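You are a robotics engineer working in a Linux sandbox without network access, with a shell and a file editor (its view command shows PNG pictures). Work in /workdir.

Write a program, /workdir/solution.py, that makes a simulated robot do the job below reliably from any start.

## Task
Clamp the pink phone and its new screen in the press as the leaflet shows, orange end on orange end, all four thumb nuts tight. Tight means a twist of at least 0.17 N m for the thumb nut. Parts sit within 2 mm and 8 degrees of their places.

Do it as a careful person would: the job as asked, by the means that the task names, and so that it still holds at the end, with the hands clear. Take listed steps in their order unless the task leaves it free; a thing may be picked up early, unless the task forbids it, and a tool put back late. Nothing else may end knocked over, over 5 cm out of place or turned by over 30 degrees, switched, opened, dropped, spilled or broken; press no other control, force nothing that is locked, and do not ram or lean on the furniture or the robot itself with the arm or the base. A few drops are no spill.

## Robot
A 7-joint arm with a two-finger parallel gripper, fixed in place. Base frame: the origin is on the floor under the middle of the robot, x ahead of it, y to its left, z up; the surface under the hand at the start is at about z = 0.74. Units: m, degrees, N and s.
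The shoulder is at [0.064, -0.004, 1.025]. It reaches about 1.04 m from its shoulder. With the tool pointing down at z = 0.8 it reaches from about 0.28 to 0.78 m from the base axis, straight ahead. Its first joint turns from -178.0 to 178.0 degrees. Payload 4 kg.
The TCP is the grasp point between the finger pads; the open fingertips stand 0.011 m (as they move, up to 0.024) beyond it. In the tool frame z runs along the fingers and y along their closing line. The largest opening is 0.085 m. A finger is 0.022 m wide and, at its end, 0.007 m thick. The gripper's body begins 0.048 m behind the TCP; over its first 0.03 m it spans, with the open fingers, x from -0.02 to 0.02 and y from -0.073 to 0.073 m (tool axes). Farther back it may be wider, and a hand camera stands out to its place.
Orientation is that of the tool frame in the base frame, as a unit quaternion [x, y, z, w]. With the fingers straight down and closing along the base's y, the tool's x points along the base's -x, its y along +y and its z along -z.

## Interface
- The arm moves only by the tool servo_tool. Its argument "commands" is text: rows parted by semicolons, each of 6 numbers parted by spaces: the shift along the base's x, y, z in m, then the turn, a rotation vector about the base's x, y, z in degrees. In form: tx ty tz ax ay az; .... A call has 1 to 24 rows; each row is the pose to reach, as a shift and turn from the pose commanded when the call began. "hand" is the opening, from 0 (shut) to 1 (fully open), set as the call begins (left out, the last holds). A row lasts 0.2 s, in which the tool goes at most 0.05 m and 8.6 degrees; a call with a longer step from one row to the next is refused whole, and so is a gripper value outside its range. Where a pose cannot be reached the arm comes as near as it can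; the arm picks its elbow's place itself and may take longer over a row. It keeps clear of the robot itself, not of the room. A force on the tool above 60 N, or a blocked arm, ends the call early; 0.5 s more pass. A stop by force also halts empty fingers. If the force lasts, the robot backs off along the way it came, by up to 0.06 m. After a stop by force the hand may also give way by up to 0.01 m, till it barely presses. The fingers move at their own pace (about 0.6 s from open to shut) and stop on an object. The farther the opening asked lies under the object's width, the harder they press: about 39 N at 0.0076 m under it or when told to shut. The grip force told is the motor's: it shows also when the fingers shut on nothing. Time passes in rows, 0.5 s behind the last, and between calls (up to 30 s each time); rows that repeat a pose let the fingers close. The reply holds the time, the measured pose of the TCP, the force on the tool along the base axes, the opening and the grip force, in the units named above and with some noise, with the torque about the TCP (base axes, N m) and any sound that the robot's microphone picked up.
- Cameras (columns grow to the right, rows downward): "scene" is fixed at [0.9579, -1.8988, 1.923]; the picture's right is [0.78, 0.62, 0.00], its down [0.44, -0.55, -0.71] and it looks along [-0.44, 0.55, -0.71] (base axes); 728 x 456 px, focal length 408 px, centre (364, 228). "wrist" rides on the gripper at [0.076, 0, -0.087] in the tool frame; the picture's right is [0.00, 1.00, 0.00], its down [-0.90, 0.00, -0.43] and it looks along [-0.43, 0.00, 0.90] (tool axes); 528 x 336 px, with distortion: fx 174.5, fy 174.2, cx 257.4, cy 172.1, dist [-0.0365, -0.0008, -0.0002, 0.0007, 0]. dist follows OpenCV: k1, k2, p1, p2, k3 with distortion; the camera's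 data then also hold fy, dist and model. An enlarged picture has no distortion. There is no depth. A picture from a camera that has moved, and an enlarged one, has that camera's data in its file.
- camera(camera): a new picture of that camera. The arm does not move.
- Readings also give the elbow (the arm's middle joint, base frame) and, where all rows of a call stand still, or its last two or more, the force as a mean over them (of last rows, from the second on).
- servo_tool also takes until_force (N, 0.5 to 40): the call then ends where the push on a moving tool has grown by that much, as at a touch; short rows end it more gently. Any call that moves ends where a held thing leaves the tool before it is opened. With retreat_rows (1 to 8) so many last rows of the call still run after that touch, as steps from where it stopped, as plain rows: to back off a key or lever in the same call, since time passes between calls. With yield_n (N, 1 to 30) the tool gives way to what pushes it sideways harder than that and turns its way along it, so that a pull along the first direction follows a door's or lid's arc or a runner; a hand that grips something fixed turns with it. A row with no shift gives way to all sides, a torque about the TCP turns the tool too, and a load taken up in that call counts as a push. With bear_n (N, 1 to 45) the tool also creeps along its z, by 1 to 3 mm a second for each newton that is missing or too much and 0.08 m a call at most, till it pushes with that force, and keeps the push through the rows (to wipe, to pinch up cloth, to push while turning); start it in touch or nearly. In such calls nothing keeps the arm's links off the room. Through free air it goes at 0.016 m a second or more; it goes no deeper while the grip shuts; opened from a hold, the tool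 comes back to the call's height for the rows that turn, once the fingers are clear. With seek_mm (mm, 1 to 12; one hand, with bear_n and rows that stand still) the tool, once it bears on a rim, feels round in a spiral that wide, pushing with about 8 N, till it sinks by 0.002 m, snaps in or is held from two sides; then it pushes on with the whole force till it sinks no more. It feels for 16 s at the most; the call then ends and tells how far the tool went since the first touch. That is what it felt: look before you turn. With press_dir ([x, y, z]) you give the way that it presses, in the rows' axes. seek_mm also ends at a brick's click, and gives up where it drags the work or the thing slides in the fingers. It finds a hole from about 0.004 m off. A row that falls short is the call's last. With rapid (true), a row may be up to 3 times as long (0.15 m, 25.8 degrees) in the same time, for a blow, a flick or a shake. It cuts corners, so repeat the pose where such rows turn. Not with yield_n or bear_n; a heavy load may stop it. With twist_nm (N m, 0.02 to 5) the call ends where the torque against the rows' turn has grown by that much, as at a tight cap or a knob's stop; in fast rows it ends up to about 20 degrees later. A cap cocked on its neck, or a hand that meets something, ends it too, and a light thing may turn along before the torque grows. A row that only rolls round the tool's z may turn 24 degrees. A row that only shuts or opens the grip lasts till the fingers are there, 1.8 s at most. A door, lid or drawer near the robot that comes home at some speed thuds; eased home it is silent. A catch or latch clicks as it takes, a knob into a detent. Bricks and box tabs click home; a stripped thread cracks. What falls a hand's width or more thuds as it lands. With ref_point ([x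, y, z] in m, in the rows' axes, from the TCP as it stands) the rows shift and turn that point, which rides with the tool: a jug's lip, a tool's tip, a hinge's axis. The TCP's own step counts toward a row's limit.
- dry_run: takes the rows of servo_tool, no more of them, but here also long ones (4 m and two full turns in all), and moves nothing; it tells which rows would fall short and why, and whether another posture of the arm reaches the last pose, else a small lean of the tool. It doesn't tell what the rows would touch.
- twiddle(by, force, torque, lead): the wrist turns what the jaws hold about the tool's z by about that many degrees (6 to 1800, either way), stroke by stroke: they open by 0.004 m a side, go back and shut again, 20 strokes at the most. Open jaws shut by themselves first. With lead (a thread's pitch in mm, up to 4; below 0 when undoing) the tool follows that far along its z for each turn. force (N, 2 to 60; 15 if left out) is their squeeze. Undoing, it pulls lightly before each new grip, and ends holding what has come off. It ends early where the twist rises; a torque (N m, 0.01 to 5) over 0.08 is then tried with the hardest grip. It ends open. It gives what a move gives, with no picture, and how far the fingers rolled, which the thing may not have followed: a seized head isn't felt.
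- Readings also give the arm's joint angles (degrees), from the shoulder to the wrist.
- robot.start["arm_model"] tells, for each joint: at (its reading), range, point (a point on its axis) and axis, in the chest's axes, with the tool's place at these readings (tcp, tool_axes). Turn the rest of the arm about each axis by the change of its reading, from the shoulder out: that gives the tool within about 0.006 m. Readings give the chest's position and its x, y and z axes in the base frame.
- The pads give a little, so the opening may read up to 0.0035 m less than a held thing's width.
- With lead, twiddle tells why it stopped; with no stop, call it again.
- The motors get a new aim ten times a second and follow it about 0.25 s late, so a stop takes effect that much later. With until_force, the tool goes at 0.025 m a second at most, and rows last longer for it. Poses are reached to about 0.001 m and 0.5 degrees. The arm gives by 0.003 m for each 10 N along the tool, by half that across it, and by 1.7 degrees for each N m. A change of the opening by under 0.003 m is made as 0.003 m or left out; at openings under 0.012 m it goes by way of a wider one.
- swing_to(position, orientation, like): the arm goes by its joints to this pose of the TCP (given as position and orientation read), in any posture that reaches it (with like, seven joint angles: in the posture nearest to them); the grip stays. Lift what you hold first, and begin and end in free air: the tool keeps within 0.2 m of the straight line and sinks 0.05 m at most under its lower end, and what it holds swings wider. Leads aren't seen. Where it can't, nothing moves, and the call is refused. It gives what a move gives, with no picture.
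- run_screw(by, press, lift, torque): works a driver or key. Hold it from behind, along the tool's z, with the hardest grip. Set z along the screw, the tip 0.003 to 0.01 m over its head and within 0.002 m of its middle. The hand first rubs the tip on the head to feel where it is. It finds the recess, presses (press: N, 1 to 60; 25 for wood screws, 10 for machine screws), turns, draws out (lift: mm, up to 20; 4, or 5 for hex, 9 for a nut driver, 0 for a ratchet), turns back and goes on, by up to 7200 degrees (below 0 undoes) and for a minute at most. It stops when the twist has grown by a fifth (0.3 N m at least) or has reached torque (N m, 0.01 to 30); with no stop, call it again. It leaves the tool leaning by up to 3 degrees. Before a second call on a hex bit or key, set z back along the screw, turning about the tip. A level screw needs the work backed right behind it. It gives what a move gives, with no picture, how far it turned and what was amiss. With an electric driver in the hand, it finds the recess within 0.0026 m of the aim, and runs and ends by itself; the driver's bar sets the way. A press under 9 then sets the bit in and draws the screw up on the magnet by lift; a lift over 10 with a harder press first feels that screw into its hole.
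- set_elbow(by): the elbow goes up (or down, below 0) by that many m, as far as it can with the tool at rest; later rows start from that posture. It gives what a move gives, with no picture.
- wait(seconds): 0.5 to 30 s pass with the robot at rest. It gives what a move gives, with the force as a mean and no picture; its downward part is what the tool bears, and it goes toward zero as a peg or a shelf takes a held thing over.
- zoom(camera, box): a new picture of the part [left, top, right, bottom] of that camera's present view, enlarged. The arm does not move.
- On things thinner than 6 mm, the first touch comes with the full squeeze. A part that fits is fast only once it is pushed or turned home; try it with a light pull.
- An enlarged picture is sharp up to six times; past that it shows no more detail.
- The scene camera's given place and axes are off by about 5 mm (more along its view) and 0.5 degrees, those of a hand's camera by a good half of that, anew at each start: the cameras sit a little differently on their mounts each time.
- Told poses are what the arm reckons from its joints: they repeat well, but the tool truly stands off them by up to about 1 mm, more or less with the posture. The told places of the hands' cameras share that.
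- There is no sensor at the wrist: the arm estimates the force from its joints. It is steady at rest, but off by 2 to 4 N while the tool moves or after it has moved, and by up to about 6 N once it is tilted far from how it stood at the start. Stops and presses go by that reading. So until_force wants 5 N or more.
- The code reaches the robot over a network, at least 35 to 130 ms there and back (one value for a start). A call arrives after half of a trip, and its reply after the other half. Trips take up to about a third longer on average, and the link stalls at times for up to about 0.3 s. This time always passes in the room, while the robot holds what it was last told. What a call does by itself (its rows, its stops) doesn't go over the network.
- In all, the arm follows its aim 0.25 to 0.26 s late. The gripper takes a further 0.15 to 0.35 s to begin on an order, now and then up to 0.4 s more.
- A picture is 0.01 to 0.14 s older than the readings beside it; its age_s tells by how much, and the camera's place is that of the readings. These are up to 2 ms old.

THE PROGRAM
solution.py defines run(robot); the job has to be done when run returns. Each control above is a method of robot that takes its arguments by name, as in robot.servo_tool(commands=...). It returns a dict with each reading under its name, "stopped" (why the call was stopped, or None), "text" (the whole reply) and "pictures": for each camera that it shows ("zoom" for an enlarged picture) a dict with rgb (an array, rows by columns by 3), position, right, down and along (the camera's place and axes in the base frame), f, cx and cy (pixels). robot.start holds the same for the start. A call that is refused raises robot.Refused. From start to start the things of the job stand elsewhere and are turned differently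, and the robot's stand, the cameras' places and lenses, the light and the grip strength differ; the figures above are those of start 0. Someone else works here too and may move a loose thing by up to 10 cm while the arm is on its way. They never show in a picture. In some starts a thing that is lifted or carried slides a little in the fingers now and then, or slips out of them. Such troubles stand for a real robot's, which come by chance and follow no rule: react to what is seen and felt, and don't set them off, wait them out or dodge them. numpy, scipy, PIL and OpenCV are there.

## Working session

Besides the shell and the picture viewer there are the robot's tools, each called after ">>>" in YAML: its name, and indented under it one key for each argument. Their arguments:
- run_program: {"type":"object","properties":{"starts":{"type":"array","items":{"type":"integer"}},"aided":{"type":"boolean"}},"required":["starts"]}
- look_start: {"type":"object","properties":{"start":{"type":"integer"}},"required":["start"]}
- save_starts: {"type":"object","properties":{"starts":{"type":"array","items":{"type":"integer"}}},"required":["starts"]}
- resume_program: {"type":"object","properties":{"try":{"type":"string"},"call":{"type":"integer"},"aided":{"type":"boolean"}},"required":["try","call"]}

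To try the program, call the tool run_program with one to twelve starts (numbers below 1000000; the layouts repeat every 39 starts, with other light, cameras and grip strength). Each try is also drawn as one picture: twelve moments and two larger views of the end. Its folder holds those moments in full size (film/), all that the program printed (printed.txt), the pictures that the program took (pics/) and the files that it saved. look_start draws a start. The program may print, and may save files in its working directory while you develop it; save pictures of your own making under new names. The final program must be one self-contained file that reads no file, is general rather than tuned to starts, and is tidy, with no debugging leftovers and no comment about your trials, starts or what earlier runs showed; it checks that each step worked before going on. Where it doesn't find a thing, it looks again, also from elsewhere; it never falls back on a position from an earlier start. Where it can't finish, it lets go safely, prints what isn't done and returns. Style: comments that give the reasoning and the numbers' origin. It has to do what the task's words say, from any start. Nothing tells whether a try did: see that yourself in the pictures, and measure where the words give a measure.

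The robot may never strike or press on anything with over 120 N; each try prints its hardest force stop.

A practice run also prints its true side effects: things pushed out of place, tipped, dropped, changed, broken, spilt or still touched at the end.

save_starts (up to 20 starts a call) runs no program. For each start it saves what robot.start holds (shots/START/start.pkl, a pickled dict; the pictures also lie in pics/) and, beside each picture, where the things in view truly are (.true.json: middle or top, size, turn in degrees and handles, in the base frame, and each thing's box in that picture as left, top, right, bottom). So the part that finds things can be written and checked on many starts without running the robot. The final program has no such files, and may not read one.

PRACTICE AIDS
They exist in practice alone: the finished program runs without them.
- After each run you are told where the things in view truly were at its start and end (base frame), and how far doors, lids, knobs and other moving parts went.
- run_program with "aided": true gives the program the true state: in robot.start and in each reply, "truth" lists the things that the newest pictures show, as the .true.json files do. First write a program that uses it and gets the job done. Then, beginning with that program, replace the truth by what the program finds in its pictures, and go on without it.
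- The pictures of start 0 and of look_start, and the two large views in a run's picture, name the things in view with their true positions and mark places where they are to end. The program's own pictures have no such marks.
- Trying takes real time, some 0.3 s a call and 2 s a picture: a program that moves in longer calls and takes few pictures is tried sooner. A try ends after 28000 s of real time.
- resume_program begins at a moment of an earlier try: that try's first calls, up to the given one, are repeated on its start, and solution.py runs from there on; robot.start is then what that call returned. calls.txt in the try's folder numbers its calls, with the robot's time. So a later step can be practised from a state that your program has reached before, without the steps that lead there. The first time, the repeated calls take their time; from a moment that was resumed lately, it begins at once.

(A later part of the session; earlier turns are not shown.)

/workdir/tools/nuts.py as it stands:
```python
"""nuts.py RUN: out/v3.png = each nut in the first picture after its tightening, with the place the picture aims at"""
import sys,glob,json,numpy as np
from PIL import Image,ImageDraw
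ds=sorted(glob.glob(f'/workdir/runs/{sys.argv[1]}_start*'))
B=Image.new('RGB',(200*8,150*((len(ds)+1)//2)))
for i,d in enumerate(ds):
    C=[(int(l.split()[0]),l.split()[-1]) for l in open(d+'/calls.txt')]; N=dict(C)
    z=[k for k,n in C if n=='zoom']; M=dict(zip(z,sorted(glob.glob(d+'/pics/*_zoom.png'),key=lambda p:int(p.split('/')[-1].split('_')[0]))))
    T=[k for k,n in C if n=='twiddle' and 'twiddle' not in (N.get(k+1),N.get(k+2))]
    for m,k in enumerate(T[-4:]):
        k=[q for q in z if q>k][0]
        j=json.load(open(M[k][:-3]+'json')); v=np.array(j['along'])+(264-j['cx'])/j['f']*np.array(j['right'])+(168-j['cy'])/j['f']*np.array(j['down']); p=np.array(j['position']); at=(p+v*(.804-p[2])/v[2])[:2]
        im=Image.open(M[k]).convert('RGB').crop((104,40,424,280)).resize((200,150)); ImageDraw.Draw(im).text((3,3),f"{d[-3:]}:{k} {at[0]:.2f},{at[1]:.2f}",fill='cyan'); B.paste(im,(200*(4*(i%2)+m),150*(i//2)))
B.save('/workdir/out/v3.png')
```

View /workdir/out/v3.png

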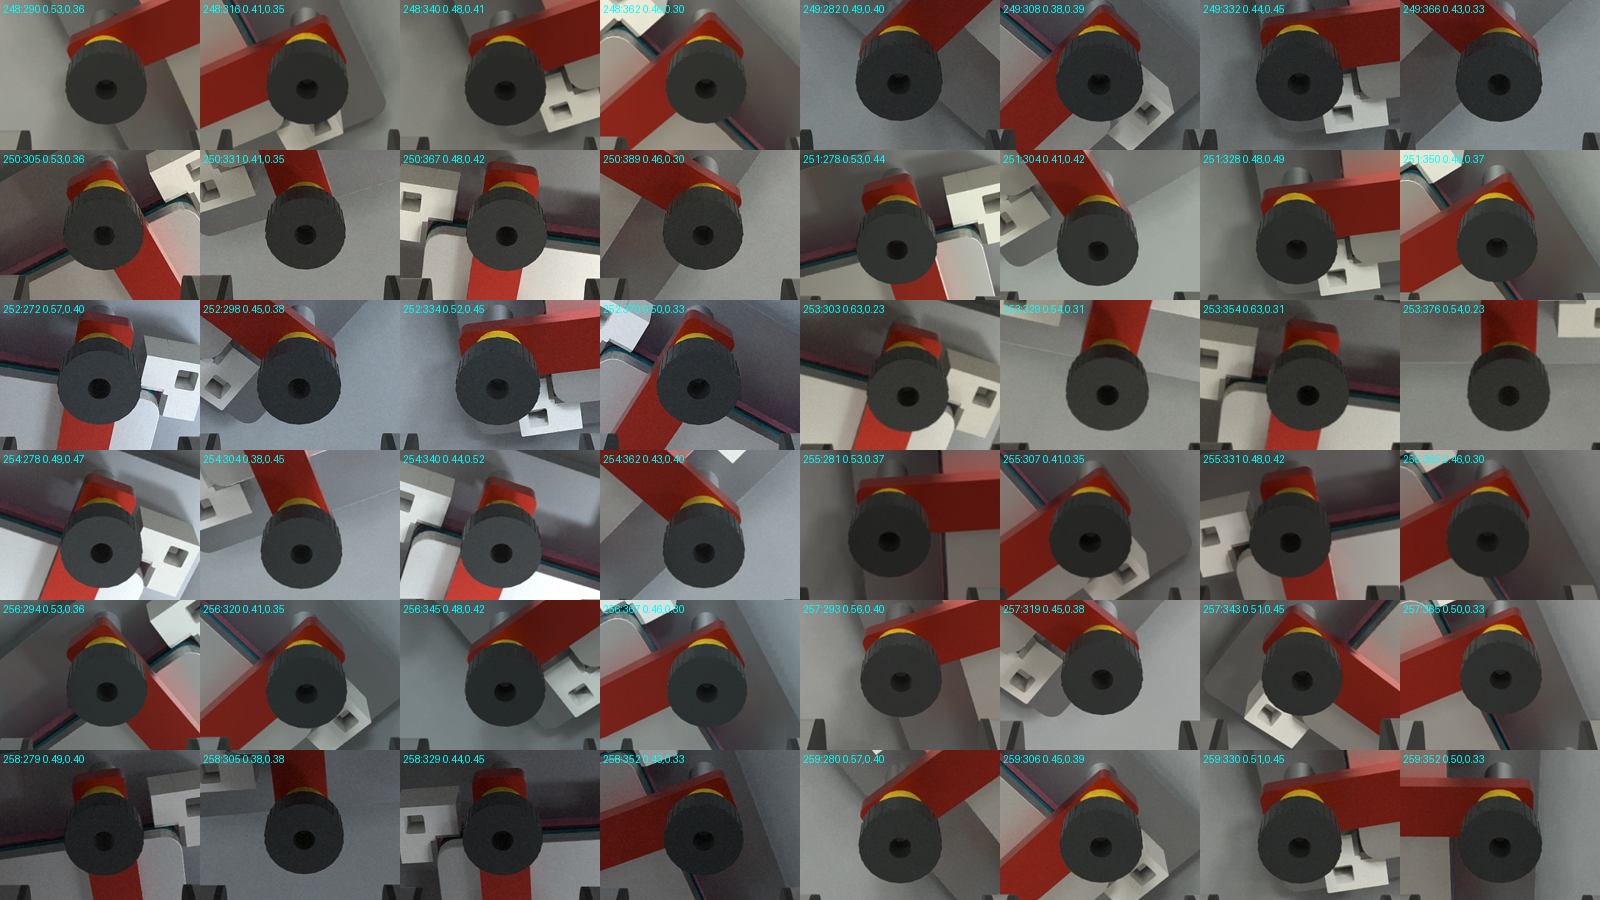

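>>> run_program:
  starts: [260,261,262]

```text
start 260: the program ran to its end; ended at 1273 s after 384 calls; force stops 0; side effects: none; picture: runs/062_start260/film.png
truly, at the start (base frame, m): corner block middle [0.613, 0.224, 0.754], turned 77.0 degrees; open pink phone middle [0.259, 0.459, 0.755], turned -46.0 degrees; new glass screen middle [0.327, 0.525, 0.753], turned -46.0 degrees; pressure plate middle [0.394, 0.591, 0.757], turned -46.0 degrees; clamp bar middle [0.691, 0.27, 0.756], turned -45.0 degrees; clamp bar middle [0.73, 0.309, 0.756], turned -45.0 degrees; thumb nut middle [0.593, 0.467, 0.747], turned -166.0 degrees; board cleaner bottle middle [-0.115, 0.469, 1.034], turned 45.0 degrees; screen parts board middle [0.327, 0.525, 0.746], turned -46.0 degrees
truly, at the end (base frame, m): corner block middle [0.437, 0.416, 0.764], turned 135.0 degrees; corner block middle [0.574, 0.369, 0.764], turned -46.0 degrees; corner block middle [0.529, 0.324, 0.764], turned -135.0 degrees; corner block middle [0.482, 0.461, 0.764], turned 45.0 degrees; open pink phone middle [0.505, 0.393, 0.762], turned -45.0 degrees; new glass screen middle [0.505, 0.392, 0.767], turned -45.0 degrees; pressure plate middle [0.506, 0.392, 0.774], turned -45.0 degrees; clamp bar middle [0.48, 0.417, 0.783], turned 45.0 degrees; clamp bar middle [0.532, 0.367, 0.783], turned 45.0 degrees; spring buffer middle [0.498, 0.335, 0.792], turned -18.0 degrees; thumb nut middle [0.497, 0.334, 0.804], turned -173.0 degrees; thumb nut middle [0.447, 0.385, 0.804], turned 22.0 degrees; thumb nut middle [0.564, 0.4, 0.804], turned -48.0 degrees; screen press base middle [0.505, 0.393, 0.772], turned -45.0 degrees; clamp parts board middle [0.646, 0.224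, 0.746], turned -45.0 degrees; press leaflet middle [0.686, 0.571, 0.873], turned -44.0 degrees
A step has failed: stopped in row 4: the held thing left the tool; the commanded pose is now the measured one.
The pressure plate has slipped out.
A step has failed: the thumb nut has to be taken anew.
A step has failed: the thumb nut has to be taken anew.

start 261: the program ran to its end; ended at 1226 s after 365 calls; force stops 0; side effects: none; picture: runs/062_start261/film.png
truly, at the start (base frame, m): corner block middle [0.286, 0.264, 0.749], turned 94.0 degrees; corner block middle [0.59, 0.079, 0.752], turned -132.0 degrees; corner block middle [0.55, 0.323, 0.754], turned -14.0 degrees; corner block middle [0.511, 0.2, 0.754], turned 13.0 degrees; open pink phone middle [0.173, 0.408, 0.755], turned -47.0 degrees; new glass screen middle [0.242, 0.473, 0.753], turned -47.0 degrees; pressure plate middle [0.311, 0.539, 0.757], turned -47.0 degrees; clamp bar middle [0.585, 0.235, 0.756], turned -45.0 degrees; clamp bar middle [0.624, 0.274, 0.756], turned -45.0 degrees; spring buffer middle [0.236, 0.297, 0.745], turned 85.0 degrees; spring buffer middle [0.418, 0.075, 0.745], turned 38.0 degrees; spring buffer middle [0.509, -0.042, 0.745], turned -96.0 degrees; thumb nut middle [0.467, 0.042, 0.75], turned 171.0 degrees; thumb nut middle [0.376, 0.149, 0.752], turned 157.0 degrees; thumb nut middle [0.338, 0.187, 0.747], turned -20.0 degrees; thumb nut middle [0.459, 0.25, 0.752], turned 130.0 degrees
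truly, at the end (base frame, m): corner block middle [0.331, 0.381, 0.764], turned 135.0 degrees; corner block middle [0.423, 0.289, 0.764], turned -135.0 degrees; corner block middle [0.376, 0.426, 0.764], turned 46.0 degrees; corner block middle [0.468, 0.334, 0.764], turned -46.0 degrees; pressure plate middle [0.4, 0.358, 0.774], turned -45.0 degrees; clamp bar middle [0.425, 0.332, 0.783], turned -135.0 degrees; clamp bar middle [0.374, 0.383, 0.783], turned 45.0 degrees; spring buffer middle [0.341, 0.349, 0.792], turned 36.0 degrees; spring buffer middle [0.392, 0.298, 0.792], turned 26.0 degrees; thumb nut middle [0.392, 0.298, 0.804], turned -101.0 degrees; thumb nut middle [0.458, 0.365, 0.804], turned -86.0 degrees; thumb nut middle [0.341, 0.349, 0.804], turned 101.0 degrees; thumb nut middle [0.407, 0.416, 0.804], turned -116.0 degrees; screen press base middle [0.399, 0.357, 0.772], turned -45.0 degrees; clamp parts board middle [0.539, 0.189, 0.746], turned -45.0 degrees; screen parts board middle [0.242, 0.473, 0.746], turned -47.0 degrees
A step has failed: the thumb nut has to be taken anew.

start 262: the program ran to its end; ended at 1208 s after 362 calls; force stops 0; side effects: none; picture: runs/062_start262/film.png
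truly, at the start (base frame, m): corner block middle [0.406, 0.17, 0.749], turned 30.0 degrees; corner block middle [0.322, 0.311, 0.749], turned 63.0 degrees; corner block middle [0.57, 0.12, 0.754], turned 168.0 degrees; corner block middle [0.763, 0.211, 0.754], turned -119.0 degrees; open pink phone middle [0.236, 0.419, 0.755], turned -50.0 degrees; new glass screen middle [0.309, 0.479, 0.753], turned -50.0 degrees; pressure plate middle [0.382, 0.54, 0.757], turned -50.0 degrees; clamp bar middle [0.656, 0.235, 0.756], turned -45.0 degrees; clamp bar middle [0.695, 0.274, 0.756], turned -45.0 degrees; spring buffer middle [0.516, 0.137, 0.75], turned 168.0 degrees; spring buffer middle [0.406, 0.271, 0.745], turned -10.0 degrees; spring buffer middle [0.605, 0.015, 0.745], turned -48.0 degrees; thumb nut middle [0.443, 0.213, 0.747], turned 53.0 degrees; thumb nut middle [0.806, 0.269, 0.747], turned -169.0 degrees; thumb nut middle [0.573, 0.424, 0.747], turned -100.0 degrees; thumb nut middle [0.583, 0.175, 0.752], turned 129.0 degrees
truly, at the end (base frame, m): corner block middle [0.494, 0.288, 0.764], turned -135.0 degrees; corner block middle [0.447, 0.426, 0.764], turned 46.0 degrees; corner block middle [0.539, 0.334, 0.764], turned -47.0 degrees; open pink phone middle [0.471, 0.358, 0.762], turned -45.0 degrees; new glass screen middle [0.471, 0.357, 0.767], turned -45.0 degrees; pressure plate middle [0.47, 0.357, 0.774], turned -45.0 degrees; clamp bar middle [0.496, 0.332, 0.783], turned 45.0 degrees; clamp bar middle [0.445, 0.382, 0.783], turned -135.0 degrees; spring buffer middle [0.462, 0.298, 0.792], turned 14.0 degrees; thumb nut middle [0.463, 0.298, 0.804], turned 177.0 degrees; thumb nut middle [0.412, 0.349, 0.804], turned -78.0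 degrees; thumb nut middle [0.529, 0.365, 0.804], turned 23.0 degrees; thumb nut middle [0.478, 0.416, 0.804], turned -110.0 degrees; screen press base middle [0.47, 0.357, 0.772], turned -45.0 degrees; clamp parts board middle [0.61, 0.189, 0.746], turned -45.0 degrees; screen parts board middle [0.309, 0.479, 0.746], turned -50.0 degrees
A step has failed: the thumb nut has to be taken anew.
```

```bash
cd /workdir && python3 tools/vfy.py 062; python3 tools/nuts.py 062; cp out/v3.png out/v3_062.png; python3 tools/nuts.py 060; python3 - <<'E'
from PIL import Image
I=[Image.open(f'/workdir/out/{n}.png') for n in ('v1','v3_062','v3')]
s=Image.new('RGB',(1600,sum(i.height for i in I)));y=0
for i in I: s.paste(i,(0,y)); y+=i.height
s.save('/workdir/out/c.png')
E
cmp solution.py out/final_c.py && cmp solution.py runs/062_start262/solution.py && cmp solution.py runs/059_start224/solution.py && echo identical; grep -nE "open\(|truth|pickle|np\.load|imread|imwrite|start ?[0-9]{2,}" solution.py; cat runs/059_start*/printed.txt runs/060_start*/printed.txt runs/061_start*/printed.txt runs/062_start*/printed.txt | sort | uniq -c | sort -rn
```

```text
260 4 | 261 4 | 262 4 | identical
     22 A step has failed: the thumb nut has to be taken anew.
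      5 A step has failed: the corner block is not where it was.
      4 A step has failed: the fingers missed the buffer.
      4 A step has failed: the buffer is not where it was.
      1 The pressure plate has slipped out.
      1 The phone has slipped out.
      1 A step has failed: the thumb nut is not where it was.
      1 A step has failed: the thumb nut has not come tight.
      1 A step has failed: the phone is not on its seat.
      1 A step has failed: the corner block could not be gripped where it lay.
      1 A step has failed: stopped in row 8: the held thing left the tool; the commanded pose is now the measured one.
      1 A step has failed: stopped in row 4: the held thing left the tool; the commanded pose is now the measured one.
```

View /workdir/out/c.png

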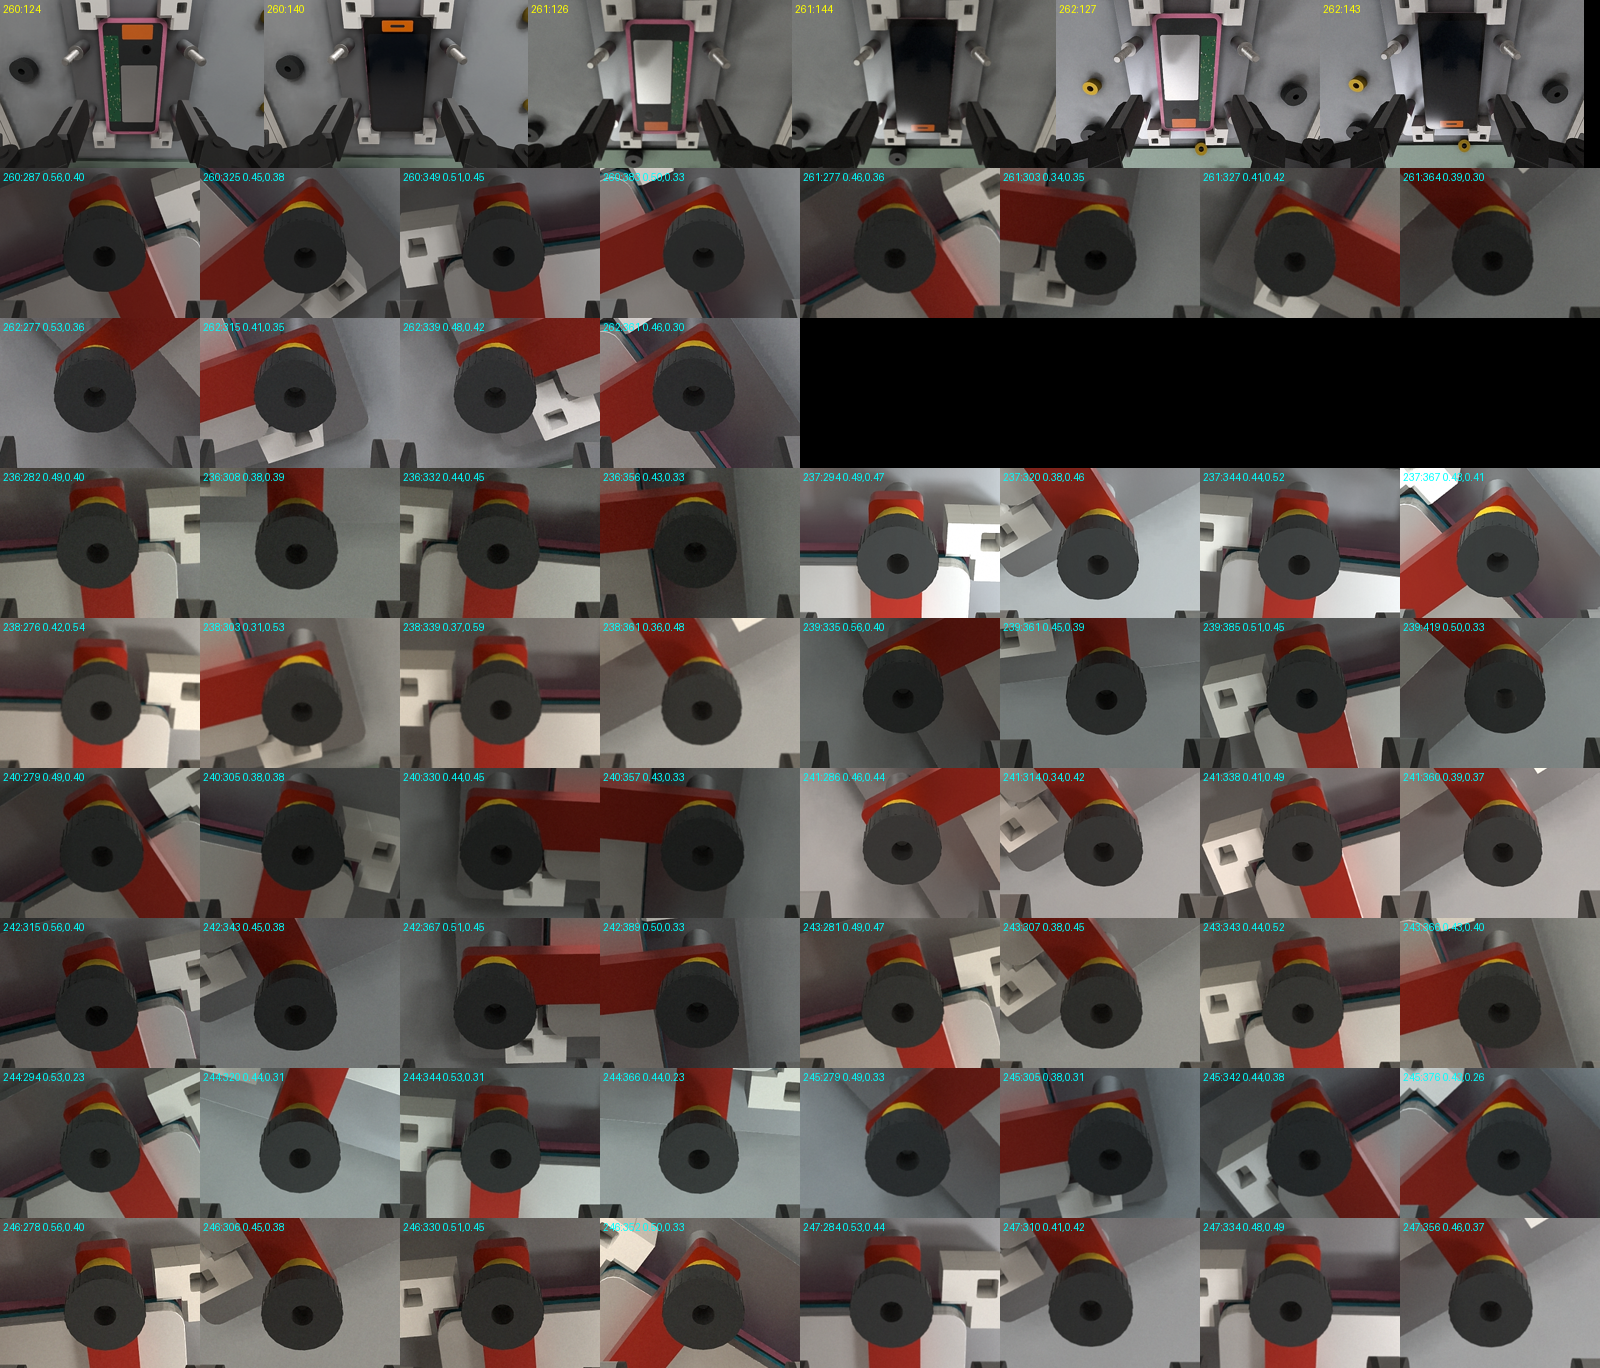

